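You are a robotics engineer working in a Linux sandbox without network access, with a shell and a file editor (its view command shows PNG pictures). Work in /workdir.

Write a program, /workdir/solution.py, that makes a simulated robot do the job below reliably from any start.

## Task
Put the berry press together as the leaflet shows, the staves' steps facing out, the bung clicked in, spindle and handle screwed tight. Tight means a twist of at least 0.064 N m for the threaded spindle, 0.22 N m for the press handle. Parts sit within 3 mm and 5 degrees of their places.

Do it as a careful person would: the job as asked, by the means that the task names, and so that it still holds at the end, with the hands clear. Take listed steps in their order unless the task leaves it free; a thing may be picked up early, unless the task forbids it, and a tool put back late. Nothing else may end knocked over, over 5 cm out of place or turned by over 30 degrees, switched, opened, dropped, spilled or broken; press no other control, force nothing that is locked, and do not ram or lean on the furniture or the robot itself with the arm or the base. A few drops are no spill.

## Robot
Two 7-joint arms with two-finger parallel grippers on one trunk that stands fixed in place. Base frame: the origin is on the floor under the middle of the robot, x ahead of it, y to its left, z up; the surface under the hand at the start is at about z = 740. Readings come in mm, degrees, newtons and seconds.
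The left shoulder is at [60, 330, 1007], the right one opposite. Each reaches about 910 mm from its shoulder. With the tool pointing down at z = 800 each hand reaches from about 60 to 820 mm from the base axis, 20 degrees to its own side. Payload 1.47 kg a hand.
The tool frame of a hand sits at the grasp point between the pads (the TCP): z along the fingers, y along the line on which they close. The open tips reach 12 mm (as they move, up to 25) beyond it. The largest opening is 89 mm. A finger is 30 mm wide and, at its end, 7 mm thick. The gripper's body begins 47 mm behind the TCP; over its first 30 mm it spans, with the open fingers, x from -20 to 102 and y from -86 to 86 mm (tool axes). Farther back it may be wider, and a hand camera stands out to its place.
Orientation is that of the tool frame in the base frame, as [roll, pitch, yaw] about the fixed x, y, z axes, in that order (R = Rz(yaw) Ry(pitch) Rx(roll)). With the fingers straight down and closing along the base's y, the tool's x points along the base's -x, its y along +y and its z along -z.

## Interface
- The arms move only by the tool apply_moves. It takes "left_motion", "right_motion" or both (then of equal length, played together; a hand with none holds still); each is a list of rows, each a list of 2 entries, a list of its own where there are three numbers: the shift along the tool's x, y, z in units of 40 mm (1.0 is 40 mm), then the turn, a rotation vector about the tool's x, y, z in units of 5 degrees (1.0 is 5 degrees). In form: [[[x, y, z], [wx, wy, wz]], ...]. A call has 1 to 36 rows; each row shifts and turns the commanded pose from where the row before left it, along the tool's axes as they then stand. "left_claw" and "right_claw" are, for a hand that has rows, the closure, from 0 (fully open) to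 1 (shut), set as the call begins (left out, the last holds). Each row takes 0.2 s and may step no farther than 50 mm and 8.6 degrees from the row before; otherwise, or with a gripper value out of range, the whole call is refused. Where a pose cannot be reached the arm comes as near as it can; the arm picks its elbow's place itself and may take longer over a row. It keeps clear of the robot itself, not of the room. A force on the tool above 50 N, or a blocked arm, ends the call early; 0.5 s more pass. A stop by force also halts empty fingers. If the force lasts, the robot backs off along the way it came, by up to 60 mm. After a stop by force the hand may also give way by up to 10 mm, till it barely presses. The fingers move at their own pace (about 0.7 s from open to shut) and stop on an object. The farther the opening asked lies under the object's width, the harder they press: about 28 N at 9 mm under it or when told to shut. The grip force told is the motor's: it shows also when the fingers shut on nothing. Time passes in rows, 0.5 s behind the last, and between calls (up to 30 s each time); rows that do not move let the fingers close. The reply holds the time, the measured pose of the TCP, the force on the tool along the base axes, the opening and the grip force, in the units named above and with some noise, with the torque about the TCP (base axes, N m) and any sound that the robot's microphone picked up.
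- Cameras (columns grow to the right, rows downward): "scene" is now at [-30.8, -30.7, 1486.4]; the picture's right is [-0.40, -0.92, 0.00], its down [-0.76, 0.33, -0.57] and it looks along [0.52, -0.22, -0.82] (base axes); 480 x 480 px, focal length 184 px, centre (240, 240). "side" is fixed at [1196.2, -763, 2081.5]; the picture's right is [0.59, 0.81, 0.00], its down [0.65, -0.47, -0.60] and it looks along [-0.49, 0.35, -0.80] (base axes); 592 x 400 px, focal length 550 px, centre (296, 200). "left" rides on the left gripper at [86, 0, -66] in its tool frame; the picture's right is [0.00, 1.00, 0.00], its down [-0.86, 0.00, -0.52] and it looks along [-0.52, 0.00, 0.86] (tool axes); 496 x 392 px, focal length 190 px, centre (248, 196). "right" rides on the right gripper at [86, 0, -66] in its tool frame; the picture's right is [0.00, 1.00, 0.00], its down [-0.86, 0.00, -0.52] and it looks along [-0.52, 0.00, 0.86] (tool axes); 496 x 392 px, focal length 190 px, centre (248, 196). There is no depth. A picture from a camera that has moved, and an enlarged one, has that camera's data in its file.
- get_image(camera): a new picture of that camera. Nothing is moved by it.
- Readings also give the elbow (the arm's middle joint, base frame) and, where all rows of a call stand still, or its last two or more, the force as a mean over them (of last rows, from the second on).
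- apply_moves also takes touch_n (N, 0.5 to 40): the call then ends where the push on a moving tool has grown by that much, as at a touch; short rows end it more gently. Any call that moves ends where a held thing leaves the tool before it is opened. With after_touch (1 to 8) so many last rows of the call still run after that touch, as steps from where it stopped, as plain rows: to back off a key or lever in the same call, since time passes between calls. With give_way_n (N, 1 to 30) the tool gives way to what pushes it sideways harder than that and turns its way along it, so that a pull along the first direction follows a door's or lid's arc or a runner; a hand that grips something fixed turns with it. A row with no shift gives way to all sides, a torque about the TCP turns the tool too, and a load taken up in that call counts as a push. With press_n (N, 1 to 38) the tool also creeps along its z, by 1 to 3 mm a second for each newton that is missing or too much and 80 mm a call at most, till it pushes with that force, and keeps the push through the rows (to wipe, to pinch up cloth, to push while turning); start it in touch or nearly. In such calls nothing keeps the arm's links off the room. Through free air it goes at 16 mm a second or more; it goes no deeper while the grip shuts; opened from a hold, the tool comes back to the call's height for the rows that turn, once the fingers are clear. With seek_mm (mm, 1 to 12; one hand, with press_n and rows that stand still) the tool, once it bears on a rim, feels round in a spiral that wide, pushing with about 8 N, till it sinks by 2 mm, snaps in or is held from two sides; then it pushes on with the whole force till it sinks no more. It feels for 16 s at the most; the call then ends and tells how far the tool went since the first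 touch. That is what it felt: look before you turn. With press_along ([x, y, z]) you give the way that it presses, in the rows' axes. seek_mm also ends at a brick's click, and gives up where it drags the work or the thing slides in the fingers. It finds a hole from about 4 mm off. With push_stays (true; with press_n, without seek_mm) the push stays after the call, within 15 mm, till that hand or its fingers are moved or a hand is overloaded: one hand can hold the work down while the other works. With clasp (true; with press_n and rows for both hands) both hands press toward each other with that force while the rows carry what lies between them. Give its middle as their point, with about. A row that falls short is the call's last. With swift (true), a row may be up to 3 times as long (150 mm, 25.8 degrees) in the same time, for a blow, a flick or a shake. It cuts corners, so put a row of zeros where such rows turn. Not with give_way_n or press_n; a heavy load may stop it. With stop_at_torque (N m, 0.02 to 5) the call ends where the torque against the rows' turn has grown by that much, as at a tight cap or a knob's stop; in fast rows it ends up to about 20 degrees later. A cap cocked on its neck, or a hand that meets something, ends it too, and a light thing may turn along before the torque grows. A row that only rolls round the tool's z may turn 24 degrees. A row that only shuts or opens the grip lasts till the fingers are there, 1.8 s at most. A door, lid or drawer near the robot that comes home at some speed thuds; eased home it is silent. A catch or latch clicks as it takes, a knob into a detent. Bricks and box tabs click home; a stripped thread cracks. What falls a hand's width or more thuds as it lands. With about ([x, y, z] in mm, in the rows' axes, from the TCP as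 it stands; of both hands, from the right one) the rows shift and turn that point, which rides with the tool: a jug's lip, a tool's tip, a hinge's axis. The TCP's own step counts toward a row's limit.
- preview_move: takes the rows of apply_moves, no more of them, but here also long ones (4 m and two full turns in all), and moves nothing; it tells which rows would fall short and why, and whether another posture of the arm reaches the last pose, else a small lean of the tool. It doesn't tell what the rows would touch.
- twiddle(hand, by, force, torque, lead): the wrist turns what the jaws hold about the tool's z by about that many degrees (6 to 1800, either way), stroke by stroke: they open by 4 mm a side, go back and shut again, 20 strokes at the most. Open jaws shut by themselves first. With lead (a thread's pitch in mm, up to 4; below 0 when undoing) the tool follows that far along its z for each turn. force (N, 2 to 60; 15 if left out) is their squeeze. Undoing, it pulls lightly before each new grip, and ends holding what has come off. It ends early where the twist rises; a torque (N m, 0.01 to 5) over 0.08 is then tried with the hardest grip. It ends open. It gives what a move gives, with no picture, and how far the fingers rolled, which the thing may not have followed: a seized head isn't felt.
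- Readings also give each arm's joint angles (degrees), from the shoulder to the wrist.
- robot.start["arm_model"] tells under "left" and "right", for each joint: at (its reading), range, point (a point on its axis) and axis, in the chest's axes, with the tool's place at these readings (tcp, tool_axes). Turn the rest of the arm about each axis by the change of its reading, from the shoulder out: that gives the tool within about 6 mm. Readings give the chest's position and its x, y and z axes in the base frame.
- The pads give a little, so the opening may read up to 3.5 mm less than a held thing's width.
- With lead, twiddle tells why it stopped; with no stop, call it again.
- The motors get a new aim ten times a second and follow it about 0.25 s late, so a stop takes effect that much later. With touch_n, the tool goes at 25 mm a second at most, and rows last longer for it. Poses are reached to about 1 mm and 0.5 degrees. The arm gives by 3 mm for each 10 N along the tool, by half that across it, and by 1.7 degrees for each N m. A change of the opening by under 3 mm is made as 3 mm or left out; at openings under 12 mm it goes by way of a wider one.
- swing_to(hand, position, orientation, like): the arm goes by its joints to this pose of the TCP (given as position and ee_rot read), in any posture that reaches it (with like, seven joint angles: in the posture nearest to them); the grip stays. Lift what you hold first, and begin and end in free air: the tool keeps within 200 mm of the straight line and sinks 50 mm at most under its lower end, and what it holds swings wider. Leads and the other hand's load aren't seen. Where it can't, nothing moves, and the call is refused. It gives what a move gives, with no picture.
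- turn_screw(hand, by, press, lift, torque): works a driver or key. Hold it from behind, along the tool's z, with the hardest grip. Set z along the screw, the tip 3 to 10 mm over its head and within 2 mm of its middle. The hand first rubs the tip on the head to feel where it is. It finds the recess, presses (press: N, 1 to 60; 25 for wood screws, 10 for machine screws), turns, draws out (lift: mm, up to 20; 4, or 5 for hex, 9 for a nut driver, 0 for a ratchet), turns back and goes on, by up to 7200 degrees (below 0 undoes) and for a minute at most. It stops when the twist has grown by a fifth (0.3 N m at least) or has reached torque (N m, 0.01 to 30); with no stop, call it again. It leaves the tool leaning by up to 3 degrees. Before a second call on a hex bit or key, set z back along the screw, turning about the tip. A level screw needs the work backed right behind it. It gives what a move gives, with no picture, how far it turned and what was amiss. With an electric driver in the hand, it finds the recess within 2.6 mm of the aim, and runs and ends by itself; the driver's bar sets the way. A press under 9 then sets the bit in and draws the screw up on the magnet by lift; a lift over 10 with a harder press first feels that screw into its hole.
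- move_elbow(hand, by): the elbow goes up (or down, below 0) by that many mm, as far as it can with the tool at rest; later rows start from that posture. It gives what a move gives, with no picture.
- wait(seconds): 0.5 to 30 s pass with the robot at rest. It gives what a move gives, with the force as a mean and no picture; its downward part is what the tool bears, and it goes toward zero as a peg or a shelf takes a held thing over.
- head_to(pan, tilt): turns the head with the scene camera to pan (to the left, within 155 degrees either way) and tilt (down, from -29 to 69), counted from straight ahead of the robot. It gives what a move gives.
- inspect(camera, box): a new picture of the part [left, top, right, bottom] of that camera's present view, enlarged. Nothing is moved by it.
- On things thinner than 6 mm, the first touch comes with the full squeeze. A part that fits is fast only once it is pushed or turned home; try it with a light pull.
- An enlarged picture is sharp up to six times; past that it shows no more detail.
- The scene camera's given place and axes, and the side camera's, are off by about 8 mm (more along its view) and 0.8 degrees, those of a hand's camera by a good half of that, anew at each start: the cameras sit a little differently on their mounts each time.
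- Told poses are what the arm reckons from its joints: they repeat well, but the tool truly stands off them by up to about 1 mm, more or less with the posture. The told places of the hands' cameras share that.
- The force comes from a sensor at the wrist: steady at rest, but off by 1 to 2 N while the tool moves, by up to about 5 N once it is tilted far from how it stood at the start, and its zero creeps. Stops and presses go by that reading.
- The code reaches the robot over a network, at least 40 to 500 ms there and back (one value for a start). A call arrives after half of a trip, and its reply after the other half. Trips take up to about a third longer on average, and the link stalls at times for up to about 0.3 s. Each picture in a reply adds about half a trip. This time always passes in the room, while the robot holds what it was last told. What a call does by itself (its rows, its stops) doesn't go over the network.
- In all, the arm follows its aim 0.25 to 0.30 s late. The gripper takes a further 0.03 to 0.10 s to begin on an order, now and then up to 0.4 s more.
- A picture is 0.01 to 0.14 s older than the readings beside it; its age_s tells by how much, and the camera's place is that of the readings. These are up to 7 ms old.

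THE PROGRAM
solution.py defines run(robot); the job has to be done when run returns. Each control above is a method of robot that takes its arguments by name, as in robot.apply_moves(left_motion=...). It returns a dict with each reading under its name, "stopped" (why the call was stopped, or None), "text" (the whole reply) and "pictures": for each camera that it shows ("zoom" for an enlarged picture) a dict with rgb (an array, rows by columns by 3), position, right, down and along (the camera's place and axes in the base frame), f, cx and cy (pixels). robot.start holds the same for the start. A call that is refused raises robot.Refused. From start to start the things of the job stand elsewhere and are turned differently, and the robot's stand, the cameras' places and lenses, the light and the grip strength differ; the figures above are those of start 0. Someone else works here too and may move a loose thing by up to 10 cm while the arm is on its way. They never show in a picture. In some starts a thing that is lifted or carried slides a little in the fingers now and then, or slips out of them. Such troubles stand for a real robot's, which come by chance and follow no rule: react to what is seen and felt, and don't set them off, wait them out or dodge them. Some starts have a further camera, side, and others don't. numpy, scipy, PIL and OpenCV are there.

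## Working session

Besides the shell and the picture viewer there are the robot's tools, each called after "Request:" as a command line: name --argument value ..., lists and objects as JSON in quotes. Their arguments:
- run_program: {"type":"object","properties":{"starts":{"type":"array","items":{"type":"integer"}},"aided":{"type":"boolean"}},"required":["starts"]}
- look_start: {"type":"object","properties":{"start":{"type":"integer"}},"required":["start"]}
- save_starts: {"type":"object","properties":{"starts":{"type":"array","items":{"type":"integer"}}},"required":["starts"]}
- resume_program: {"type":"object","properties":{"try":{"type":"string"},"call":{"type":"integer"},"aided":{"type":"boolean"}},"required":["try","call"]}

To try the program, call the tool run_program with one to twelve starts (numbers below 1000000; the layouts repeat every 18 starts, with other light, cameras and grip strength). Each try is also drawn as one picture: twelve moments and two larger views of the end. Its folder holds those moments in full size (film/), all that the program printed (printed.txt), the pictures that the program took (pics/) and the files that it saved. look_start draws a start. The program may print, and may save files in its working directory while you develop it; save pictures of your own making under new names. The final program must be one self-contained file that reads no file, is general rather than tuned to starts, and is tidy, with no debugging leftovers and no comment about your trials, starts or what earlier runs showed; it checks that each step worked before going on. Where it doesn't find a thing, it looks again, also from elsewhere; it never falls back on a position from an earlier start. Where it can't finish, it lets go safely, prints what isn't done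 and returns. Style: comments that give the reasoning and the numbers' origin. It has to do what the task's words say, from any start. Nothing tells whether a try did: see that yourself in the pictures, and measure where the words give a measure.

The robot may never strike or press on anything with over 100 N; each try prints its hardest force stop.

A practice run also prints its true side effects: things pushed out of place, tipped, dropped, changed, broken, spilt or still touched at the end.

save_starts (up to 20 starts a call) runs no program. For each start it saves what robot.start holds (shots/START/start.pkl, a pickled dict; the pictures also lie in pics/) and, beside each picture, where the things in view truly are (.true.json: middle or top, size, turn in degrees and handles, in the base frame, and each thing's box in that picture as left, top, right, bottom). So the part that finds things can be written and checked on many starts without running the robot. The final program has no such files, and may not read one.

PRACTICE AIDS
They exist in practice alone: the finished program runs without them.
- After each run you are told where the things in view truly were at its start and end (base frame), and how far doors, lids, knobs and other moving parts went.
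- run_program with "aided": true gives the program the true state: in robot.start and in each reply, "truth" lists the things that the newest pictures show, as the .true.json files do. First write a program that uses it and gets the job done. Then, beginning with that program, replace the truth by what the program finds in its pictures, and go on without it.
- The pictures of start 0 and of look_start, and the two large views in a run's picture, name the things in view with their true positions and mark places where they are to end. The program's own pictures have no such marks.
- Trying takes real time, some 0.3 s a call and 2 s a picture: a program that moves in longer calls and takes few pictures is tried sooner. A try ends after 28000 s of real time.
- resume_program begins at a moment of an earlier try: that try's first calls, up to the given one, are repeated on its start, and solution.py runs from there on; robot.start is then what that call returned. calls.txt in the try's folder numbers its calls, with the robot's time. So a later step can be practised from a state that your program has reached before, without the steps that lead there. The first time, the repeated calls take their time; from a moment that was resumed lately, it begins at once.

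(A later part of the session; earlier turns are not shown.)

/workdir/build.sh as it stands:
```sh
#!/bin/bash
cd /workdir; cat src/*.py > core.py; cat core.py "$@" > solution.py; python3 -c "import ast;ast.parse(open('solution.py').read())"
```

```bash
cd /workdir; sed -n 421,830p src/f_job.py
```

```text
        spin = 0 if upright and part.kind.fold == ROUND else 1
        # From above a lean is hard to see, so it is allowed for only where nothing else fits.
        free = 0 if abs(part.skin()[:, 2].min() - TABLE) < 1 else 1
        score = refit([part], [picture], self.things, (4, 4, 0, 0, 0, 4 * spin),
                      (20, 20, 0, 4 * free, 4 * free, 20 * spin))
        trace('sight', score, part.pose[:3, 3] - before[:3, 3], gap(part.pose, before)[1])  # DEV
        if part.kind is STAVE or not upright:
            score = choose_lookalike(part, [picture], self.things, 2)
        if score < SEEN:
            part.pose = before
            self.doubt(part)
            raise Setback(f'the {part.kind.name} is not where it was')

    def descend(self, arm, pose, stance):
        """Down to `pose` through what should be free air, stopping at any touch."""
        for _ in range(2):          # the force reads 1 to 2 N off while the tool moves
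            arm.feel(pose, 3.0, step=5)
            self.check_hold(arm)
            if not arm.reply['stopped'] or gap(arm.tool, pose)[0] < 2:
                return self.check_arrival(arm, pose, stance)
            trace('touch', arm.tool[:3, 3] - pose[:3, 3], arm.force)  # DEV
            arm.move(raised(arm.tool, 4))
        if not stance.seat:
            arm.failures.append(stance.tool)
        raise Setback(f'the {arm.side} hand met something on its way down')

    def see_held(self, arm):
        """Find whether the part has slid down or swivelled between the pads on the way."""
        part, pads = arm.load, arm.tool @ shift(z=PAD_MIDDLE)
        pads = pads @ turn(y=np.degrees(np.arctan2(-pads[2, 0], -pads[2, 2])))  # z points down
        before, picture = part.pose, arm.close_up([part], 20)
        results = [(SEEN - 0.1, before)]
        # The more freedom a guess has, the more must speak for it; most of all with the
        # spindle, whose two long edges fit any lean nearly as well.
        doubt = 0.08 if part.kind is SPINDLE else 0.03
        guesses = [(slide, (0, 1, 3, 0, 0, 0), slide / 500) for slide in (0, 5, 10)]
        guesses += [(5, (0, 1, 8, 0, 30, 0), doubt), (5, (10, 1, 20, 0, 25, 0), doubt + 0.05)]
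        for slide, spread, handicap in guesses:
            part.pose = shift(*slide * pads[:3, 2]) @ before
            score = fit([part], [picture], self.things, spread, pads)
            results.append((score - handicap, part.pose))
        score, part.pose = max(results, key=lambda result: result[0])
        d = inverse(pads) @ part.pose @ inverse(before) @ pads; trace('held', score, d[:3, 3], rotation_vector(d), [float(round(r[0], 2)) for r in results[1:]])  # DEV

    def see_press(self, arm):
        base = self.base
        before, picture = base.pose, arm.close_up([base])
        # The parts in it have play, so the base alone counts.
        score = refit([base], [picture], self.things, (2, 2, 2, 0, 0, 0.5), (15, 15, 2, 0, 0, 8),
                      before)
        correct_depth(base, picture, base.middle, (0, 0, 1), base.pose[2, 3] - TABLE)
        trace('press', score, base.pose[:3, 3], rotation_vector(turn(z=180) @ base.pose)[2])  # DEV
        if score < SEEN:
            base.pose = before
            raise Setback('the base is not where it was')

    def deliver(self, arm, seat):
        """Bring the held part to its seat, or to a stop on the table."""
        part = arm.load
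        grip = copy.copy(arm.grip)
        grip.tool = inverse(part.local)
        stance = self.first_leg(part, {(arm, grip): 0}, seat)
        trace('deliver', 'seat' if stance.seat else stance.tool[:3, 3], stance.cost, *arm.split(stance.tool))  # DEV
        self.approach(stance)
        self.see_held(arm)
        goal = stance.part_pose
        tool = goal @ inverse(part.local)
        lean = np.degrees(np.arccos(np.clip(-tool[2, 2], -1, 1)))
        if (self.planner(part).spare(arm, tool, grip.loose) < -0.5 or arm.strain(tool) == np.inf
                or stance.seat and lean > seat.lean + 1):
            raise Awkward(f'the {part.kind.name} has shifted in the fingers')
        if stance.seat:
            return self.insert(part, seat, inverse(self.base.pose) @ goal, stance)
        arm.move(raised(tool, stance.hover[2, 3] - stance.tool[2, 3]))
        self.descend(arm, raised(tool, 8), stance)
        left = arm.feel(raised(tool, -4), 1.5, step=1.5) - 4
        trace('set down', left, arm.force)  # DEV
        self.check_hold(arm)
        self.release(arm, goal, None)
        self.withdraw(arm)

    def release(self, arm, pose, host):
        arm.load.put(pose, host)
        arm.jaws(arm.grip.loose)

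    # --- setting in

    def insert(self, part, seat, local, stance):
        """Lower the held part into its seat, whose pose in the base's frame is `local`."""
        arm = self.right

        def tool(height, offset=(0, 0)):
            return shift(*offset, height) @ self.base.pose @ local @ inverse(part.local)

        part.haunts.append((self.base, raised(local, -seat.drop)))
        top = stance.hover[2, 3] - stance.tool[2, 3]
        arm.move(tool(top))
        self.see_press(arm)
        if top > seat.entry + 50:
            # Seen from close by, the base shares the errors with which the part was seen.
            self.descend(arm, tool(seat.entry + 12), stance)
            self.see_press(arm)
        self.descend(arm, tool(seat.entry + 6), stance)
        free, rim = arm.force[2], seat.entry
        arm.sounds.clear()
        # A thread is wide at its mouth, and each try to start it tugs at the parts around.
        for offset in PECKS[:7] if seat.thread else PECKS:
            aim = tool(rim + 4, offset)
            if arm.tool[2, 3] < aim[2, 3] - 1:      # off the rim first, so as not to drag on it
                arm.move(raised(arm.tool, aim[2, 3] - arm.tool[2, 3]), step=8)
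            arm.settle(aim, 0.3)
            left = arm.feel(tool(-2, offset), 2.5) - 2
            rim = max(rim, left)    # it seems higher if the part has slid down since it was seen
            trace('insert', np.round(offset, 1), left, arm.force, arm.tool[:2, 3] - tool(0)[:2, 3])  # DEV
            if 1 < left < max(rim - 2.2, 4) and not seat.thread:    # in, but rubbing
                left = arm.feel(tool(-0.5, offset), seat.push) - 0.5
                trace('pushed', left, arm.force)  # DEV
            self.check_hold(arm)
            # Far under the rim, what is left to go is only such a slide.
            if (left < 10 and self.start_thread(part, free) if seat.thread
                    else left < np.clip(seat.entry / 2, 4, 12)):
                return self.release(arm, self.base.pose @ raised(local, -seat.drop), self.base)
        raise Setback(f'{seat.name} would not enter its seat')

    def finish(self, part, seat):
        """Fasten the part that was just let go, and make sure of it."""
        arm = self.right
        if seat.thread:
            self.screw(part, seat)
            return part.kind is SPINDLE and self.square_plate()
        self.withdraw(arm)
        if part.kind is HOOP:
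            return self.level_hoop(part)
        self.check_seated(part, seat)
        if part.kind is BUNG:
            self.click(part)

    def misfit(self, part):
        """How far the part is off its place, as the right camera shows it now: the greater of
        its top's offset in mm and its turn in degrees."""
        expected, picture = part.pose, self.right.close_up([part], 20)
        top = 0, 0, part.kind.shape.skin[:, 2].max()
        spin = 0 if part.kind.fold == ROUND else 6
        score = fit([part], [picture], self.things, (3, 3, 5, 1, 1, spin))
        rise = (carry(part.pose, top) - carry(expected, top))[2]
        if abs(rise) < 7:           # no more than the error in depth from this far
            correct_depth(part, picture, carry(part.pose, top), (0, 0, 1), rise)
        offset = np.linalg.norm(carry(part.pose, top) - carry(expected, top))
        angle = abs(rotation_vector(inverse(expected) @ part.pose)).max()
        trace('seated', part.kind.name, score, rise, offset, rotation_vector(inverse(expected) @ part.pose))  # DEV
        part.pose = expected
        return max(offset, 0.75 * angle) if score > SEEN else np.inf

    def check_seated(self, part, seat, tolerance=3.0):
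        """Look whether the part is where it was left; in doubt, also from the other side."""
        arm = self.right
        if self.misfit(part) < tolerance:
            return
        for yaw in (130, 230):
            pose = arm.aim(part.middle, 260, yaw + arm.azimuth(part.pose), 25)
            if self.travel(arm, pose) and self.misfit(part) < tolerance:
                return
        self.lose(part)
        raise Setback(f'{seat.name} does not sit as it should')

    def start_thread(self, part, free):
        """Turn the part by 200 degrees under a light push, so that it stays on when let go.
        True if it then resists a pull. `free` is what the tool bears with the part in the air."""
        arm = self.right
        down = (-arm.tool[2, :3]).tolist()
        arm.play(PAUSE, press_n=5, press_along=down)
        axis = shift(*part.pose[:3, 3])
        poses = [axis @ turn(z=-8 * k) @ inverse(axis) @ arm.tool for k in range(1, 26)]
        arm.play(arm.rows(poses), press_n=5, press_along=down, stop_at_torque=0.15)
        self.check_hold(arm)
        height = arm.tool[2, 3]
        trace('rolled', arm.tool[:3, 3], arm.force, arm.reply['stopped'])  # DEV
        # The arm gives, so each of these steps either lifts the part or pulls 3 N harder.
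        for _ in range(8):
            arm.move(raised(arm.tool, 1.2))
            trace('pulled', arm.tool[2, 3] - height, arm.force, free)  # DEV
            self.check_hold(arm)
            if arm.force[2] < free - 3:
                arm.move(raised(arm.tool, -1.5))
                return True
            if arm.tool[2, 3] > height + 2.5:
                break
        return False

    def screw(self, part, seat):
        """Screw the part down until it is tight, and feel whether it has got all the way."""
        arm, thread = self.right, seat.thread
        tips, tight = Grip((0, 0, thread.hold), 0, thread.width, 5), False
        for _ in range(8):          # twice the turns that the thread is long
            self.withdraw(arm)
            part.local = raised(part.local, self.touch(part, thread.top))
            left = part.local[2, 3] - thread.home
            if tight:
                self.withdraw(arm)
                if abs(left) > 3:
                    raise Impasse(f'{seat.name} has seized {left:.0f} mm short of its place')
                return
            arm.move(raised(arm.tool, 5))
            arm.jaws(tips.loose)
            yaw = arm.split(arm.tool)[1] + arm.azimuth(arm.tool)
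            tool = tool_pose((part.pose @ tips.tool)[:3, 3], yaw)
            arm.move(tool, step=5)
            arm.settle(tool)
            trace('ready', left, arm.tool[:3, 3], gap(arm.tool, tool))  # DEV
            height = arm.tool[2, 3]
            reply = arm.read(self.robot.twiddle(hand='right', by=720, force=20,
                                                torque=thread.torque, lead=thread.pitch))
            trace('twiddle', arm.tool[:3, 3], re.findall(r'(?:fingers|strokes|stopped).*', reply['text']))  # DEV
            part.local = raised(part.local, arm.tool[2, 3] - height)
            tight = 'torque asked for' in reply['text']
        raise Impasse(f'{seat.name} does not get tight')

    def reach_for(self, part, grips, turns):
        """Bring the right hand over a seated part, ready for the easiest of the grips."""
        planner = self.planner(part)
        stances = [planner.stance(self.right, grip, part.pose, 30, turns=turns) for grip in grips]
        if not any(stances):
            raise Setback(f'the fingers cannot get at the {part.kind.name}')
        stance = min(filter(None, stances), key=lambda stance: stance.cost)
        self.right.jaws(stance.grip.loose)
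        self.approach(stance)
        return stance

    def touch(self, part, height):
        """Put the shut fingertips on the part's top, which should be `height` over its
        underside. Returns how much higher it is."""
        stance = self.reach_for(part, [Grip((0, 0, height), 0, 0, 0)], ANY_TURN)
        self.descend(self.right, raised(stance.tool, 12), stance)
        left = self.right.feel(raised(stance.tool, -5), 2.0) - 5
        trace('top', left, self.right.force)  # DEV
        return left

    def click(self, bung):
        """Press the bung home with the shut fingers: open ones would slip on it at 28 N."""
        arm = self.right

        def is_home():
            return [s for s in arm.sounds if s in ('snap', 'click', 'pop')][-1:] not in ([], ['pop'])

        left = self.touch(bung, 36)
        if left > 1.8 or left < -3:
            self.withdraw(arm)
            if left < 0:
                self.lose(bung)
                raise Setback('the bung has fallen over')
            self.take_out(bung, raised(bung.pose, left))
            raise Awkward('the bung stands on the rim of its hole')
        for force in (10, 18, 25, 30, 34, 38):      # push fits take 5 to 35 N
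            if not is_home():
                arm.play(PAUSE, press_n=force)
                trace('click', force, arm.tool[:3, 3], arm.force, arm.sounds)  # DEV
        self.withdraw(arm)
        if not is_home():
            self.lose(bung)
            raise Setback('the bung did not click in')
        bung.local = raised(bung.local, -1.5)

    def see_from_above(self, part, spread):
        """The pose of a seated part as seen from straight over the press, where the errors in
        depth do no harm. The base is located in the same view, so that other errors cancel."""
        arm, point = self.right, carry(self.base.pose, (0, 0, part.local[2, 3]))
        poses = [arm.aim(point, 260, yaw + arm.azimuth(self.base.pose), 31)
                 for yaw in (180, 150, 210, 120, 240)]
        if not any(self.travel(arm, pose) for pose in sorted(poses, key=arm.strain)):
            raise Setback('the camera cannot get over the press')
        self.see_press(arm)
        place = part.pose
        score = fit([part], [arm.close_up([part], 15)], self.things, spread)
        seen, part.pose = part.pose, place
        trace('above', part.kind.name, score, seen[:3, 3] - place[:3, 3], rotation_vector(seen @ inverse(place)))  # DEV
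        if score < SEEN:
            self.lose(part)
            raise Setback(f'the {part.kind.name} is not in its seat')
        return seen

    def square_plate(self):
        """The spindle can drag the plate round. Jaws that shut on its cleat turn it back."""
        arm, plate = self.right, next(part for part in self.base.riders if part.kind is PLATE)
        for _ in range(3):
            seen = self.see_from_above(plate, (3, 3, 0, 0, 0, 30))
            if gap(seen, plate.pose)[1] < 2.5 and gap(seen, plate.pose)[0] < 2.5:
                return
            # The hand leans away from the spindle. Each degree moves the cleat's end by 0.6 mm.
            play = 6 + 0.7 * gap(seen, plate.pose)[1]
            stance = self.reach_for(plate, [Grip((30, 0, 18.5), 180, 31, play, -35, PAD)], None)
            self.descend(arm, stance.tool, stance)
            arm.settle(stance.tool)
            arm.jaws(0)
            arm.jaws(stance.grip.loose)
            self.withdraw(arm)
        raise Setback('the plate does not stay square')

    def level_hoop(self, hoop):
        """Pushed by one lug the snug hoop stays up on the other side, and it springs aside when
        let go. So it is taken by either lug in turn, centred and pushed down."""
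        arm = self.right
        for count, lug in enumerate([(-80, 0, 4), (80, 0, 4)] * 3):
            seen = self.see_from_above(hoop, (5, 5, 8 if count else 20, 8, 8, 5))
            offset = carry(seen, lug) - carry(hoop.pose, lug)
            aside = np.linalg.norm((seen - hoop.pose)[:2, 3])
            if count >= 2 and aside < 1.2 + 0.2 * count and gap(seen, hoop.pose)[1] < 3:
                return
            stance = self.reach_for(hoop, [Grip(lug, across, 15.5, 6) for across in (0, 180)],
                                    [STILL])
            self.descend(arm, shift(*offset) @ stance.tool, stance)
            arm.settle(shift(*offset) @ stance.tool)
            arm.jaws(0)
            rest = arm.force[2]
            for _ in range(16):
                arm.move(raised(stance.tool, arm.tool[2, 3] - 1.8 - stance.tool[2, 3]), step=3)
                trace('lug', arm.tool[:3, 3] - stance.tool[:3, 3], arm.force, [(t['centre'], t['handles']) for t in truths(self, 'hoop')])  # DEV
                if arm.force[2] - rest > 10:
                    break
            arm.jaws(stance.grip.loose)
            self.withdraw(arm)
            trace('hoop', [(t['centre'], t['handles']) for t in truths(self, 'hoop')])  # DEV
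        raise Setback('the hoop does not stay centred')

    # --- the whole

    def advance(self, seat):
        """The next move toward getting a part into that seat. True once it is in for good."""
        if self.part not in self.things:
            self.part = self.next_part(seat.kind)
        part = self.part
        if part.kind is HOOP and not part.host:
            # Once it has slipped over the staves, lifting it would pull them out.
            for place in seat.pose, seat.pose @ ABOUT:
                distance, angle = gap(part.pose, self.base.pose @ raised(place, 10))
                if distance < 15 and angle < 12:
                    part.put(self.base.pose @ place, self.base)
        if part.host is self.base:
            self.finish(part, seat)
            self.part, self.left.failures, self.right.failures = None, [], []
            return True
        if isinstance(part.host, Arm):
            self.deliver(part.host, seat)
        else:
            self.pick(part, seat)
        return False

    def persist(self, aim, step):
        """Repeat `step` until it returns True, with a new look around after each setback."""
        setbacks, unsure = 0, False
        for _ in range(40):
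            try:
                if unsure and self.bearings:
                    self.take_stock(self.overview())
                unsure = False
                if step():
                    return
            except (Setback, self.robot.Refused) as why:
                print(f'Setback in {aim}: {why}.')
                for arm in self.left, self.right:
                    self.withdraw(arm)
                    if not arm.load:
                        arm.jaws(FULL_OPENING)      # out of the camera's view
                if not isinstance(why, Awkward):
                    unsure, setbacks = True, setbacks + 1
                    if setbacks > 6:
                        break
        raise Impasse(f'{aim} did not succeed')

    def put_aside(self, arm):
        """Leave what the hand holds on a bare spot of the table."""
        part = arm.load
        for spot in self.planner(part).free_spots(part.pose):
            low = shift(*spot - part.middle[:2], TABLE - part.skin()[:, 2].min()) @ arm.tool
            hover = raised(low, CRUISE)
            if (self.planner(part).spare(arm, low, arm.opening) > 0
                    and arm.strain(low) < np.inf and self.travel(arm, hover, low)):
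                arm.feel(raised(low, -10), 2.0, step=4)
                return self.release(arm, part.pose, None)

    def leave(self):
        """Let go of everything and take the hands away."""
        for arm in self.left, self.right:
            try:
                self.withdraw(arm)
                if arm.load:
                    self.put_aside(arm)
                    self.withdraw(arm)
                self.park(arm)
            except (Setback, self.robot.Refused) as why:
                print(f'The {arm.side} hand could not be put away: {why}.')


def run(robot):
    job, to_do = Job(robot), list(SEATS)
    try:
        job.persist('finding the parts', job.get_bearings)
        while to_do:
            trace('=====', to_do[0].name, job.right.reply['time'])  # DEV
            job.persist(f'fitting {to_do[0].name}', lambda: job.advance(to_do[0]))
            to_do.pop(0)
        print('The press is together.')
    except Impasse as why:
        print(f'Giving up: {why}. Not done: {", ".join(seat.name for seat in to_do)}.')
    job.leave()
```

```bash
cd /workdir; cat dev/drops.py dev/rec.py dev/main_dev.py dev/lg.sh dev/mkresume.py; ls runs/032_start228 | head
```

```text
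# ---- dev only: let go of the load by chance, to practise the recovery
import random
_play=Arm.play;_pick=Job.pick;_persist=Job.persist
DROP=dict(phase=None,rng=None,count={})
P_DROP=dict(stave=0.13)
def _pick2(self,part,seat):
    if DROP['rng'] is None: DROP['rng']=random.Random(int(abs(self.base.pose[0,3]*1e4)))
    r=DROP['rng'];n=DROP['count'].get(seat.name,0)
    DROP['phase']=r.choices(['pick','fly','descend','insert'],[2,5,3,0.7])[0] if r.random()<P_DROP.get(part.kind.name,0.4)*(0.25 if n else 1) and n<2 else None
    DROP['seat']=seat.name
    return _pick(self,part,seat)
Job.pick=_pick2
def _play2(self,rows,opening=None,**o):
    f=sys._getframe(1)
    while f and f.f_code.co_name in('move','feel','settle'): f=f.f_back
    if self.load and opening is None and len(rows)>2 and f.f_code.co_name==DROP['phase'] and 'press_n' not in o and (DROP['phase']!='pick' or 'touch_n' not in o or DROP['rng'].random()<0.3):
        k=DROP['rng'].randrange(1,len(rows));ph=DROP['phase'];DROP['phase']=None;DROP['count'][DROP['seat']]=DROP['count'].get(DROP['seat'],0)+1
        if _play(self,rows[:k],**o): return self.reply['stopped']
        trace('INJECT',ph,self.load.kind.name,self.load.middle)
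        _play(self,rows[k:k+2] if ph=='fly' else [[[0,0,0],[0,0,0]]],min(self.opening+12,88))
        _play(self,[[[0,0,0],[0,0,0]]]*2)
        t=self.tool;_play(self,self.rows([raised(t,20*i) for i in(1,2,3,4)]));_play(self,[[[0,0,0],[0,0,0]]],0)
        self.reply['stopped']='left the tool';self.load.local=inverse(self.tool)@t@self.load.local
        return self.reply['stopped']
    return _play(self,rows,opening,**o)
Arm.play=_play2
def _persist2(self,aim,step):
    try: _persist(self,aim,step)
    except Impasse as why:
        if 'stave' not in aim and 'bung' not in aim: raise
        print('SKIPPED',why);self.part=None
Job.persist=_persist2

# ---- dev only: record what was believed at each picture
import pickle
RAW=[];JOB=[]
_init=Picture.__init__
def _rec(self,arm,data):
    _init(self,arm,data);self.index=len(RAW);j=JOB[0]
    RAW.append(dict(data={k:v for k,v in data.items() if k!='rgb'},side=arm.side,opening=arm.opening,tool=arm.tool,mount=arm.mount,table=arm.table_colour,truth=arm.reply.get('truth'),time=arm.reply['time'],
        things=[(t.kind.name,t.pose,'hand' if isinstance(t.host,Arm) else t.host.kind.name if t.host else None) for t in j.things]))
    if len(RAW)%10==0: dump()
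Picture.__init__=_rec
_jinit=Job.__init__
def _j(self,robot): _jinit(self,robot);JOB.append(self)
Job.__init__=_j
_trace=trace
def trace(*a): _trace('[%d]'%(len(RAW)-1),*a)
def dump(**kw): pickle.dump(dict(raw=RAW,**kw),open('shots.pkl','wb'))
import sys
class _Log:
    def __init__(s): s.f=open('log.txt','w')
    def write(s,t): s.f.write(t)
    def flush(s): s.f.flush()

_run=run
def run(robot):
    import traceback,time
    out=sys.stdout;sys.stdout=_Log()
    try: _run(robot)
    except Exception: traceback.print_exc(file=sys.stdout)
    finally:
        dump();print('cpu',time.process_time());sys.stdout.flush();sys.stdout=out
        print(''.join(l[:150] for l in open('log.txt') if not l.startswith('    [') )[-700:])
#!/bin/bash
# lg.sh run from-pattern nlines
grep -v '^\(right\|left\)[_ ]\|^chest\|^head pan' /workdir/runs/$1/log.txt | sed 's/^    //; s/  */ /g' | awk -v p="$2" '$0~p{f=1} f' | cut -c1-${W:-170} | head -${3:-60}
"""mkresume.py run pic seat [script.py]: solution.py that goes on from that picture's call"""
import sys,pickle,re,subprocess,numpy as np
run,pic,seat=sys.argv[1],int(sys.argv[2]),int(sys.argv[3])
R=pickle.load(open('/workdir/runs/%s/shots.pkl'%run,'rb'))['raw'];r=R[pic]
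calls=[int(l.split()[0]) for l in open('/workdir/runs/%s/calls.txt'%run) if re.search('inspect|get_image',l)]
mounts={s:([x['mount'] for x in R[:pic+1] if x['side']==s] or [None])[-1] for s in('left','right')}
tables={s:([x['table'] for x in R[:pic+1] if x['side']==s] or [None])[-1] for s in('left','right')}
L=lambda a:None if a is None else np.array(a).tolist()
state=dict(things=[(n,L(p),h) for n,p,h in r['things']],mounts={k:L(v) for k,v in mounts.items()},tables={k:L(v) for k,v in tables.items()},side=r['side'],seat=seat,
  whole={s:None for s in('left','right')})
st=pickle.load(open('/workdir/shots/0/start.pkl','rb'))
import json,glob
for s in 'left','right':
    j=json.load(open('/workdir/runs/%s/pics/000_%s.json'%(run,s)));state['whole'][s]={k:j[k] for k in('f','cx','cy')}
src='STATE=%r\n'%state+'''
_j2=Job.__init__
def _restore(job,robot):
    robot.start.setdefault('pictures',{})
    for s,w in STATE['whole'].items(): robot.start['pictures'][s]=dict(w,rgb=np.zeros((392,496,3)))
    _j2(job,robot)
    pool=[job.base,job.leaflet]+job.inventory;got=[]
    for t in pool: t.put(STILL)
    for n,p,h in STATE['things']:
        t=next(t for t in pool if t.kind.name==n and t not in job.things);t.put(np.array(p));job.things.append(t);got.append((t,h))
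    for t,h in got:
        if h=='hand':
            a=getattr(job,STATE['side']);t.put(t.pose,a);a.grasp=a.opening;job.part=t
            a.grip=min(t.kind.grips,key=lambda g:min(gap(t.pose@s@g.tool,a.tool)[0]+gap(t.pose@s@g.tool,a.tool)[1] for s in t.kind.symmetries))
        elif h: t.put(t.pose,next(x for x in pool if x.kind.name==h))
    for s in 'left','right':
        a=getattr(job,s)
        if STATE['mounts'][s]: a.mount=np.array(STATE['mounts'][s]);a.table_colour=np.array(STATE['tables'][s]);a.calibrated=True
    b=job.base.pose[:2,3];job.area=(b+(-249,-643),(915,b[1]+643));job.bearings=True
    job.get_bearings=lambda:(script(job),True)[1]
Job.__init__=_restore
del SEATS[:STATE['seat']]
def script(job): pass
'''
open('/tmp/state.py','w').write(src)
subprocess.run(['/workdir/build.sh','dev/rec.py','/tmp/state.py']+sys.argv[4:]+['dev/main_dev.py'])
print('resume try',run,'call',calls[pic])
calls.txt
film
film.png
log.txt
pics
printed.txt
shots.pkl
solution.py
```

```bash
cd /workdir; for s in 228 234; do echo "######## $s"; cut -c1-190 runs/032_start$s/log.txt | awk '/===== the bung/{f=1} /===== the plate/{f=0} f' | grep -v "no preview\|swung\|lookalike" | head -70; done
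```

```text
######## 228
    [17] ===== the bung 51.0
    [17] pick bung [496.54  46.64 748.55] left grip 8 cost 9.07 26.29 [476.08 -52.   770.1 ] yaw [  3.01 -14.7    0.  ] 44.56
    [19] view 0.83 [ 557.52 -202.4   748.66]
    [20] view 0.88 [ 557.09 -204.74  748.3 ]
    [21] view 0.83 [ 553.62 -201.58  749.27]
    [22] view 0.84 [ 553.83 -201.61  749.75]
    [23] view 0.88 [ 553.09 -198.9   749.36]
    [23] mount 0.85 [ 555.7  -199.43  740.  ] [-2.52 -0.25  9.26] [-0.49 -0.    0.02]
    [23] mount 0.85 [ 555.7  -199.43  740.  ] [-2.52 -0.28  9.27] [-0.5  -0.    0.02]
    [24] sight 0.74 [ 0.   -2.24  0.  ] 2.85
    [24] gripped 15.5 [-0.3 -0.3 -0.3] [0.49 0.2 ]
    [24] lifted bung [0.1 0.3 0.2] [-0.2  0.  -0.1] None
    [24] deliver [476.08 -52.   770.1 ] 26.29 [ 0. 15.  0.] 222.55
    [25] held 0.62 [ 0.3  -0.58 -0.84] [ 0.    1.24 -0.  ] [0.57, 0.27, 0.13, 0.62, 0.56]
    [25] INJECT descend bung [475.64 -52.35 829.99]
    [25] lost 0.0 [475.5 -52.3 930.3] : 88.8
right_gripper_force: 0.1
right_joint angles: [-30.2, -31.9, -5.0, 126.6, -2.9, 85.3, -84.0]
right_elbow: [-38.1, -277.9, 1283.0]
left joints allow a turn about the tool's z of: [210.0, -160.0]
chest position: [-0.2, -0.0, 1007.1]
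chest axes: [[1.0, 0.0, 0.0], [0.0, 1.0, 0.0], [0.0, 0.0, 1.0]]
Setback in fitting the bung: the bung has slipped out of the fingers.
    [37] find bung [0.0, 0.71] [422.39 -42.56 748.55] [ 0.99 -0.1   0.  ] [ 0. -0. -1.]
    [37] pick bung [422.39 -42.56 748.55] left grip 15 cost 9.3 16.8 [333.9   -6.08 765.78] yaw [ 3.02 29.85  0.  ] 219.47
    [38] sight 0.68 [ 1.52 -1.14  0.  ] 0.07
    [38] gripped 13.9 [-0.2  0.2  0.4] [0.24 0.35]
    [38] lifted bung [-0.5 -0.1 -0.2] [-0.7  0.1  0.2] None
    [38] deliver [ 344.56 -132.18  765.78] 16.82 [-51.96 -30.    -0.  ] 178.38
    [38] INJECT fly bung [ 356.34 -151.92  897.92]
    [38] lost 0.0 [ 344.  -132.   980.8] : 88.8
right_gripper_force: 0.0
right_joint angles: [-29.9, -31.9, -5.2, 126.6, -2.9, 85.3, -84.1]
right_elbow: [-38.0, -279.0, 1283.1]
left joints allow a turn about the tool's z of: [170.0, -300.0]
chest position: [-0.2, -0.0, 1007.1]
chest axes: [[1.0, 0.0, 0.0], [0.0, 1.0, 0.0], [0.0, 0.0, 1.0]]
Setback in fitting the bung: the bung has slipped out of the fingers.
    [55] fallen [ 355.74 -151.82  892.72] 0.77 [ 378.87 -209.87  754.51] [-0.02  0.89 -0.46] -12.8
    [55] find bung [0.62, 0.49, 0.77] [ 378.87 -209.87  754.51] [-0.02  0.89 -0.46] [ 0.16 -0.45 -0.88]
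Setback in fitting the bung: there is no way to get the bung to its seat.
Setback in fitting the bung: there is no way to get the bung to its seat.
    [84] fallen [ 355.74 -151.82  892.72] 0.48 [ 378.49 -208.98  763.66] [-0.08  0.91  0.4 ] -7.7
    [84] fallen [ 355.74 -151.82  740.  ] 0.54 [ 379.55 -204.35  760.98] [-0.1   0.39 -0.91] 1.08
    [84] fallen [ 355.74 -343.82  740.  ] 0.37 [ 297.32 -395.44  750.98] [-0.04 -1.    0.03] 2.05
    [84] fallen [355.74  40.18 740.  ] 0.2 [410.64  91.41 777.94] [ 0.11 -0.76 -0.64] -8.24
    [84] fallen [ 547.74 -151.82  740.  ] 0.23 [ 600.94 -207.09  796.93] [ 0.17 -0.81 -0.56] -0.14
    [84] fallen [ 547.74 -343.82  740.  ] 0.22 [ 579.2  -253.87  794.3 ] [0.46 0.14 0.88] -4.24
    [84] fallen [547.74  40.18 740.  ] 0.21 [615.61 131.61 786.73] [-0.44 -0.04  0.9 ] -53.42
    [84] find bung [0.45, 0.26, 0.48, 0.54, 0.37, 0.2, 0.23, 0.22, 0.21] [ 379.55 -204.35  759.9 ] [-0.1   0.39 -0.91] [ 0.11 -0.91 -0.4 ]
    [84] pick bung [ 379.55 -204.35  759.9 ] right grip 16 cost 3.38 24.51 [337.36  -1.24 769.15] yaw [ -5.05 -15.02  -0.  ] 281.75
    [85] sight 0.62 [-6.9  -6.23  0.  ] 43.29
Setback in fitting the bung: the bung lies otherwise than it seemed.
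    [85] pick bung [ 377.99 -211.24  759.9 ] right grip 16 cost 4.0 24.51 [337.36  -1.24 769.15] yaw [-14.06 -16.23  -0.  ] 252.48
    [86] sight 0.48 [-1.24  1.42  0.  ] 4.04
    [86] gripped 0.0 [ 0.2  0.  -0.1] [0.57 0.4 ]
Setback in fitting the bung: the fingers did not get the bung.
    [103] fallen [ 355.74 -151.82  892.72] 0.45 [ 377.99 -208.91  764.78] [-0.1   0.86  0.5 ] -6.06
    [103] fallen [ 355.74 -151.82  740.  ] 0.5 [ 380.94 -207.41  762.58] [0.19 0.93 0.3 ] -7.62
    [103] fallen [ 355.74 -343.82  740.  ] 0.41 [ 393.93 -434.67  796.93] [-0.03 -0.55 -0.83] 3.21
    [103] fallen [355.74  40.18 740.  ] 0.41 [290.22 129.71 748.58] [-0.97 -0.22  0.08] -1.07
    [103] fallen [ 547.74 -151.82  740.  ] 0.29 [ 605.4  -201.25  796.3 ] [-0.47 -0.05  0.88] -0.84
    [103] fallen [ 547.74 -343.82  740.  ] 0.3 [ 645.65 -252.68  780.6 ] [-0.17 -0.91  0.37] -2.07
    [103] fallen [547.74  40.18 740.  ] 0.33 [557.68  25.   859.98] [-0.22 -0.98  0.01] 5.64
    [103] find bung [0.63, 0.29, 0.45, 0.5, 0.41, 0.41, 0.29, 0.3, 0.33] [ 376.57 -207.87  748.55] [-0.08 -1.    0.  ] [-0. -0. -1.]
Setback in fitting the bung: there is no way to get the bung to its seat.
    [120] fallen [ 355.74 -151.82  892.72] 0.46 [ 377.96 -208.69  764.67] [-0.09  0.87  0.48] -5.4
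    [120] fallen [ 355.74 -151.82  740.  ] 0.6 [ 381.07 -205.87  765.22] [0.03 1.   0.01] 4.07
    [120] fallen [ 355.74 -343.82  740.  ] 0.32 [ 377.91 -287.55  781.07] [0.28 0.42 0.86] 1.61
    [120] fallen [355.74  40.18 740.  ] 0.26 [351.86  91.76 756.72] [ 0.06 -0.69  0.72] -0.13
######## 234
    [17] ===== the bung 47.0
    [17] pick bung [336.41 -77.54 748.55] right grip 15 cost 8.65 17.12 [233.12 -24.   765.78] yaw [-28.11 -10.47  -0.  ] 246.92
    [18] sight 0.65 [-0.53  2.35  0.  ] 1.35
    [18] gripped 14.1 [ 0.4 -0.8 -0.2] [0.93 0.4 ]
    [18] lifted bung [-0.2 -0.1 -0.4] [ 0.2 -0.9 -0.6] None
    [18] deliver [233.12 -24.   765.78] 17.12 [  0. -60.   0.] 119.5
    [19] held 0.38 [-0.06  0.41  4.96] [ 0.   -0.74 -0.  ] [0.38, 0.38, 0.3, 0.38, -0.08]
    [19] set down -3.45 [ 1.3 -2.2  1.9]
    [19] pick bung [256. -24. 758.] right grip 0 cost 0.01 0.5 direct yaw [-0. -0. -0.] 182.64
    [20] sight 0.63 [0.28 0.08 0.  ] 0.0
    [20] gripped 15.9 [ 0.1  0.1 -0.2] [0.8  0.25]
    [20] lifted bung [ 0.1  0.  -0.2] [ 0.2  0.1 -0.4] None
    [20] deliver seat 0.5 [-0.  0.  0.] 180.7
    [20] INJECT fly bung [ 371.73 -251.16  892.93]
    [20] lost 0.0 [ 370.8 -251.1 1006.5] .0
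right_joint angles: [32.4, -32.1, -14.9, 138.8, -8.2, 72.5, 7.3]
right_elbow: [-27.8, -402.0, 1282.0]
right joints allow a turn about the tool's z of: [250.0, -250.0]
chest position: [-0.2, -0.0, 1007.0]
chest axes: [[1.0, 0.0, 0.0], [0.0, 1.0, 0.0], [0.0, 0.0, 1.0]]
head pan, tilt: [-23.5, 55.6]
Setback in fitting the bung: the bung has slipped out of the fingers.
    [37] fallen [ 371.73 -250.96  892.83] 0.71 [ 375.11 -226.5   768.55] [ 0.42  0.91 -0.06] -1.1
    [37] find bung [0.35, 0.34, 0.71] [ 375.11 -226.5   769.65] [ 0.42  0.91 -0.06] [-0.02 -0.06 -1.  ]
Setback in fitting the bung: there is no way to get the bung to its seat.
Setback in fitting the bung: there is no way to get the bung to its seat.
    [66] fallen [ 371.73 -250.96  892.83] 0.4 [ 376.33 -223.34  776.86] [-0.15 -0.74  0.66] 0.69
    [66] fallen [ 371.73 -250.96  740.  ] 0.52 [ 377.27 -221.68  775.71] [-0.13 -0.78  0.61] 0.16
    [66] fallen [ 371.73 -442.96  740.  ] 0.34 [ 410.39 -393.98  766.46] [-0.34  0.71  0.62] -0.35
    [66] fallen [371.73 -58.96 740.  ] 0.28 [ 452.5  -145.6   772.73] [-1.    0.01  0.1 ] -4.07
    [66] fallen [ 563.73 -250.96  740.  ] 0.28 [ 506.69 -240.5   786.77] [-0.25  0.97  0.06] -2.33
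    [66] fallen [ 179.73 -442.96  740.  ] 0.31 [ 213.96 -369.25  748.79] [-0.16 -0.92 -0.34] -5.4
    [66] fallen [179.73 -58.96 740.  ] 0.25 [ 199.89 -110.62  752.8 ] [-0.16  0.98 -0.11] 2.35
    [66] fallen [ 563.73 -442.96  740.  ] 0.47 [ 550.54 -519.23  754.18] [-0.1  -0.83  0.54] -10.01
    [66] fallen [563.73 -58.96 740.  ] 0.53 [ 636.21 -156.13  749.3 ] [ 0.09 -0.99  0.06] 0.02
    [66] find bung [0.35, 0.33, 0.4, 0.52, 0.34, 0.28, 0.28, 0.31, 0.25, 0.47, 0.53] [ 636.21 -156.13  749.29] [ 0.09 -0.99  0.06] [-0.06 -0.06 -1.  ]
Setback in fitting the bung: there is no way to get the bung to its seat.
    [83] fallen [ 371.73 -250.96  892.83] 0.34 [ 374.04 -221.37  777.83] [-0.36 -0.57  0.74] 0.59
    [83] fallen [ 371.73 -250.96  740.  ] 0.31 [ 357.07 -254.09  789.25] [-0.09 -0.51 -0.85] -1.25
    [83] fallen [ 371.73 -442.96  740.  ] 0.48 [ 320.49 -413.17  793.99] [0.29 0.36 0.89] 1.35
    [83] fallen [371.73 -58.96 740.  ] 0.3 [372.02  20.71 752.47] [-0.    0.96 -0.28] -0.74
    [83] fallen [ 563.73 -250.96  740.  ] 0.38 [ 503.77 -253.81  793.43] [-0.37 -0.17  0.91] -3.72
    [83] fallen [ 179.73 -442.96  740.  ] 0.36 [ 145.13 -478.75  759.16] [ 0.94 -0.02  0.34] 6.52
    [83] fallen [179.73 -58.96 740.  ] 0.35 [ 195.61 -103.5   746.66] [-0.13  0.98 -0.14] -4.3
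    [83] fallen [ 563.73 -442.96  740.  ] 0.4 [ 546.8  -502.18  769.98] [-0.17 -0.49  0.85] -3.52
    [83] fallen [563.73 -58.96 740.  ] 0.22 [478.46 -89.37 776.54] [-0.09  0.99  0.08] -0.86
    [83] find bung [0.34, 0.34, 0.34, 0.31, 0.48, 0.3, 0.38, 0.36, 0.35, 0.4, 0.22] [ 320.49 -413.17  792.64] [0.29 0.36 0.89] [ 0.58  0.67 -0.46]
    [83] pick bung [ 320.49 -413.17  792.64] right grip 0 cost 0.1 0.5 direct yaw [-21.16  17.07   0.  ] 199.06
    [84] sight 0.37 [-2.67 -5.01  0.  ] 0.0
Setback in fitting the bung: the bung is not where it was.
    [101] fallen [ 371.73 -250.96  892.83] 0.43 [ 377.61 -223.    778.41] [-0.   -0.68  0.73] 1.33
    [101] fallen [ 371.73 -250.96  740.  ] 0.49 [ 378.4  -226.74  780.51] [-0.04 -0.84  0.53] 6.13
    [101] fallen [ 371.73 -442.96  740.  ] 0.43 [ 409.92 -413.82  772.14] [-0.64  0.62  0.45] 9.02
    [101] fallen [371.73 -58.96 740.  ] 0.15 [379.77 -22.16 791.42] [ 0.96 -0.02 -0.28] 4.35
    [101] fallen [ 563.73 -250.96  740.  ] 0.55 [ 505.71 -273.86  787.3 ] [0.26 0.95 0.19] -1.91
    [101] fallen [ 179.73 -442.96  740.  ] 0.25 [ 218.64 -369.91  752.72] [ 0.45 -0.61  0.65] -3.37
    [101] fallen [179.73 -58.96 740.  ] 0.28 [219.09  11.74 754.54] [-0.38 -0.66 -0.65] -3.62
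    [101] fallen [ 563.73 -442.96  740.  ] 0.4 [ 552.65 -493.35  762.4 ] [-0.14 -0.5   0.85] -10.91
    [101] fallen [563.73 -58.96 740.  ] 0.44 [600.76  -9.27 749.21] [-0.16  0.99 -0.01] 0.5
    [101] find bung [0.35, 0.33, 0.43, 0.49, 0.43, 0.15, 0.55, 0.25, 0.28, 0.4, 0.44] [ 505.71 -273.86  789.2 ] [0.26 0.95 0.19] [-0.02  0.21 -0.98]
    [101] pick bung [ 505.71 -273.86  789.2 ] right grip 5 cost 3.99 10.84 [ 515.9  -418.67  783.52] yaw [-41.6   14.62   0.  ] 67.51
    [102] sight 0.57 [-1.12  1.77  0.  ] 3.11
    [102] gripped 0.0 [ 0.1 -1.2 -0.5] [0.7  0.52]
Setback in fitting the bung: the fingers did not get the bung.
    [119] fallen [ 371.73 -250.96  892.83] 0.39 [ 374.23 -226.27  778.  ] [ 0.26  0.74 -0.63] 0.06
    [119] fallen [ 371.73 -250.96  740.  ] 0.34 [ 376.66 -241.99  785.88] [-0.32  0.49 -0.81] 5.09
    [119] fallen [ 371.73 -442.96  740.  ] 0.36 [ 410.56 -393.34  765.16] [-0.31  0.66  0.68] -2.5
    [119] fallen [371.73 -58.96 740.  ] 0.35 [461.96  38.56 763.84] [-0.26  0.81 -0.52] -5.33
    [119] fallen [ 563.73 -250.96  740.  ] 0.27 [ 507.05 -261.38  785.46] [-0.27 -0.96  0.09] -4.22
    [119] fallen [ 179.73 -442.96  740.  ] 0.32 [ 271.38 -397.39  745.84] [0.33 0.85 0.4 ] -21.61
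```

```bash
cd /workdir; cat dev/off.py; cat dev/t_fall.py; cat dev/t_show.py; ls runs/032_start228/pics | sed -n 100,116p
```

```text
import sys,pickle,glob,json,time
sys.path.insert(0,'/workdir')
from core import *
import core
np.set_printoptions(suppress=True,linewidth=200,precision=2)
class FA:
    def __init__(s): s.mount=STILL; s.opening=88.8; s.table_colour=None; s.side='right'
class Lazy:
    """pictures of a run, loaded on demand (run dirs from 023 on)"""
        s.raw=pickle.load(open(path+'/shots.pkl','rb'))['raw'];s.cache={};s.arms={'left':FA(),'right':FA()}
        s.files=sorted((f for f in glob.glob(path+'/pics/*.png') if '/000_' not in f),key=lambda f:int(f.split('/')[-1].split('_')[0]))
    def __len__(s): return len(s.raw)
    def __getitem__(s,i):
        r=s.raw[i];a=s.arms[r['side']];a.opening=r['opening'];a.mount=r['mount'];a.side=r['side']
        if r['table'] is not None:a.table_colour=r['table']
        if i not in s.cache:
            r['data']['rgb']=cv2.imread(s.files[i])[...,::-1].copy();p=Picture(a,r['data']);p.raw=r;s.cache[i]=p
        return s.cache[i]
    def things(s,i):
        return [Thing(KINDS[n],p) for n,p,h in s.raw[i]['things']]
KINDS={k.name:k for k in (BASE,RACK,LEAFLET,HOLDER,STAND,BUNG,PLATE,SPINDLE,STAVE,HOOP,BLOCK,WASHER,HANDLE)}
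def load(path):
    D=pickle.load(open(path+'/shots.pkl','rb'))
    arms={'left':FA(),'right':FA()};P=[]
    for r in D['raw']:
        a=arms[r['side']];a.opening=r['opening'];p=Picture(a,r['data']);p.raw=r;P.append(p)
        if r['table'] is not None:a.table_colour=r['table']
        a.mount=r['mount']
    return D,arms,P
def truth(n):
    T={}
    for f in glob.glob('/workdir/shots/%d/pics/*.true.json'%(n%18)):
        for t in json.load(open(f))['things']: T[(t['name'],tuple(t['centre']))]=t
    return list(T.values())
def overlay(p,things,others=(),scale=1):
    im=np.ascontiguousarray(p.raw['data']['rgb']).copy()
    if scale!=1: im=cv2.resize(im,None,fx=scale,fy=scale,interpolation=cv2.INTER_CUBIC)
    for t in things:
        tr=Trace(p,[t],list(others) or list(things))
        if len(tr.points):
            for u,v in p.project(tr.points)[0]:
                u,v=int(round((u+.5)*scale-.5)),int(round((v+.5)*scale-.5))
                if 0<=v<im.shape[0] and 0<=u<im.shape[1]: im[v,u]=(0,255,0)
    return im
RUNS=sorted(glob.glob('/workdir/runs/021_*'),key=lambda s:int(s.split('start')[-1]))
def num(r): return int(r.split('start')[-1])
class NoRobot:
    def __init__(s): s.start=pickle.load(open('/workdir/shots/0/start.pkl','rb'))
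def make_job(L,i,only_base=False):
    job=Job(NoRobot());r=L.raw[i]
    pool=[job.base,job.leaflet]+job.inventory;got=[]
    if only_base:
        job.base.pose=r['things'][0][1];job.things=[job.base]
    else:
        for t in pool: t.put(STILL)
        for n,p,h in r['things']:
            t=next(t for t in pool if t.kind.name==n and t not in job.things);t.put(np.array(p));job.things.append(t);got.append((t,h))
        for t,h in got:
            if h and h!='hand': t.put(t.pose,next(x for x in pool if x.kind.name==h))
    b=job.base.pose[:2,3];job.area=(b+(-249,-643),(915,b[1]+643));job.bearings=True
    return job
from off import *
# t_fall.py run lostpic kind nclose seat : take_stock after a loss, from saved pictures
run,i,K,nc=sys.argv[1],int(sys.argv[2]),KINDS[sys.argv[3]],int(sys.argv[4])
L=Lazy('/workdir/runs/'+run);job=make_job(L,i+1);wide=[L[k] for k in range(i+1,i+13)];close=[L[k] for k in range(i+13,i+13+nc)]
part=next(t for t in job.inventory if t.kind is K and t not in job.things)
part.lost_at=np.array([float(x) for x in sys.argv[5:8]]);job.look_around=lambda p:close
t0=time.time();job.take_stock(wide);print('cpu',time.time()-t0)
if part in job.things:
    st=job.planner(part).stances(job.all_holds(part),part.pose);print('stances',[(a.side,K.grips.index(g),round(s.cost,1)) for (a,g),s in st.items()])
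    seat=[s for s in SEATS if s.kind is K][-1] if len(sys.argv)<9 else SEATS[int(sys.argv[8])]
    t0=time.time();leg=job.first_leg(part,{h:s.cost for h,s in st.items()},seat);print('leg',K.grips.index(leg.grip),leg.cost,leg.part_pose,time.time()-t0)
    S=sharpest(wide+close,part.skin(),2)
    cv2.imwrite('/tmp/m.png',np.hstack([overlay(p,[part],scale=1.5) for p in S])[...,::-1])
from off import *
# t_show.py run out i j k ... : montage of pictures with believed overlay (prefix r for raw)
L=Lazy('/workdir/runs/'+sys.argv[1]);ims=[]
for a in sys.argv[3:]:
    i=int(a.lstrip('r'));p=L[i]
    im=p.raw['data']['rgb'].copy() if a[0]=='r' else overlay(p,L.things(i))
    im=np.ascontiguousarray(im);cv2.putText(im,a,(5,20),0,0.7,(255,255,0),2);ims.append(cv2.resize(im,(620,490)))
while len(ims)%3 and len(ims)>3: ims.append(0*ims[0])
rows=[np.hstack(ims[k:k+3]) for k in range(0,len(ims),3)]
cv2.imwrite(sys.argv[2],np.vstack(rows)[...,::-1])
1078_zoom.png
1096_zoom.json
1096_zoom.png
109_zoom.json
109_zoom.png
1101_zoom.json
1101_zoom.png
110_zoom.json
110_zoom.png
1114_zoom.json
1114_zoom.png
111_zoom.json
111_zoom.png
1124_zoom.json
1124_zoom.png
112_zoom.json
112_zoom.png
```

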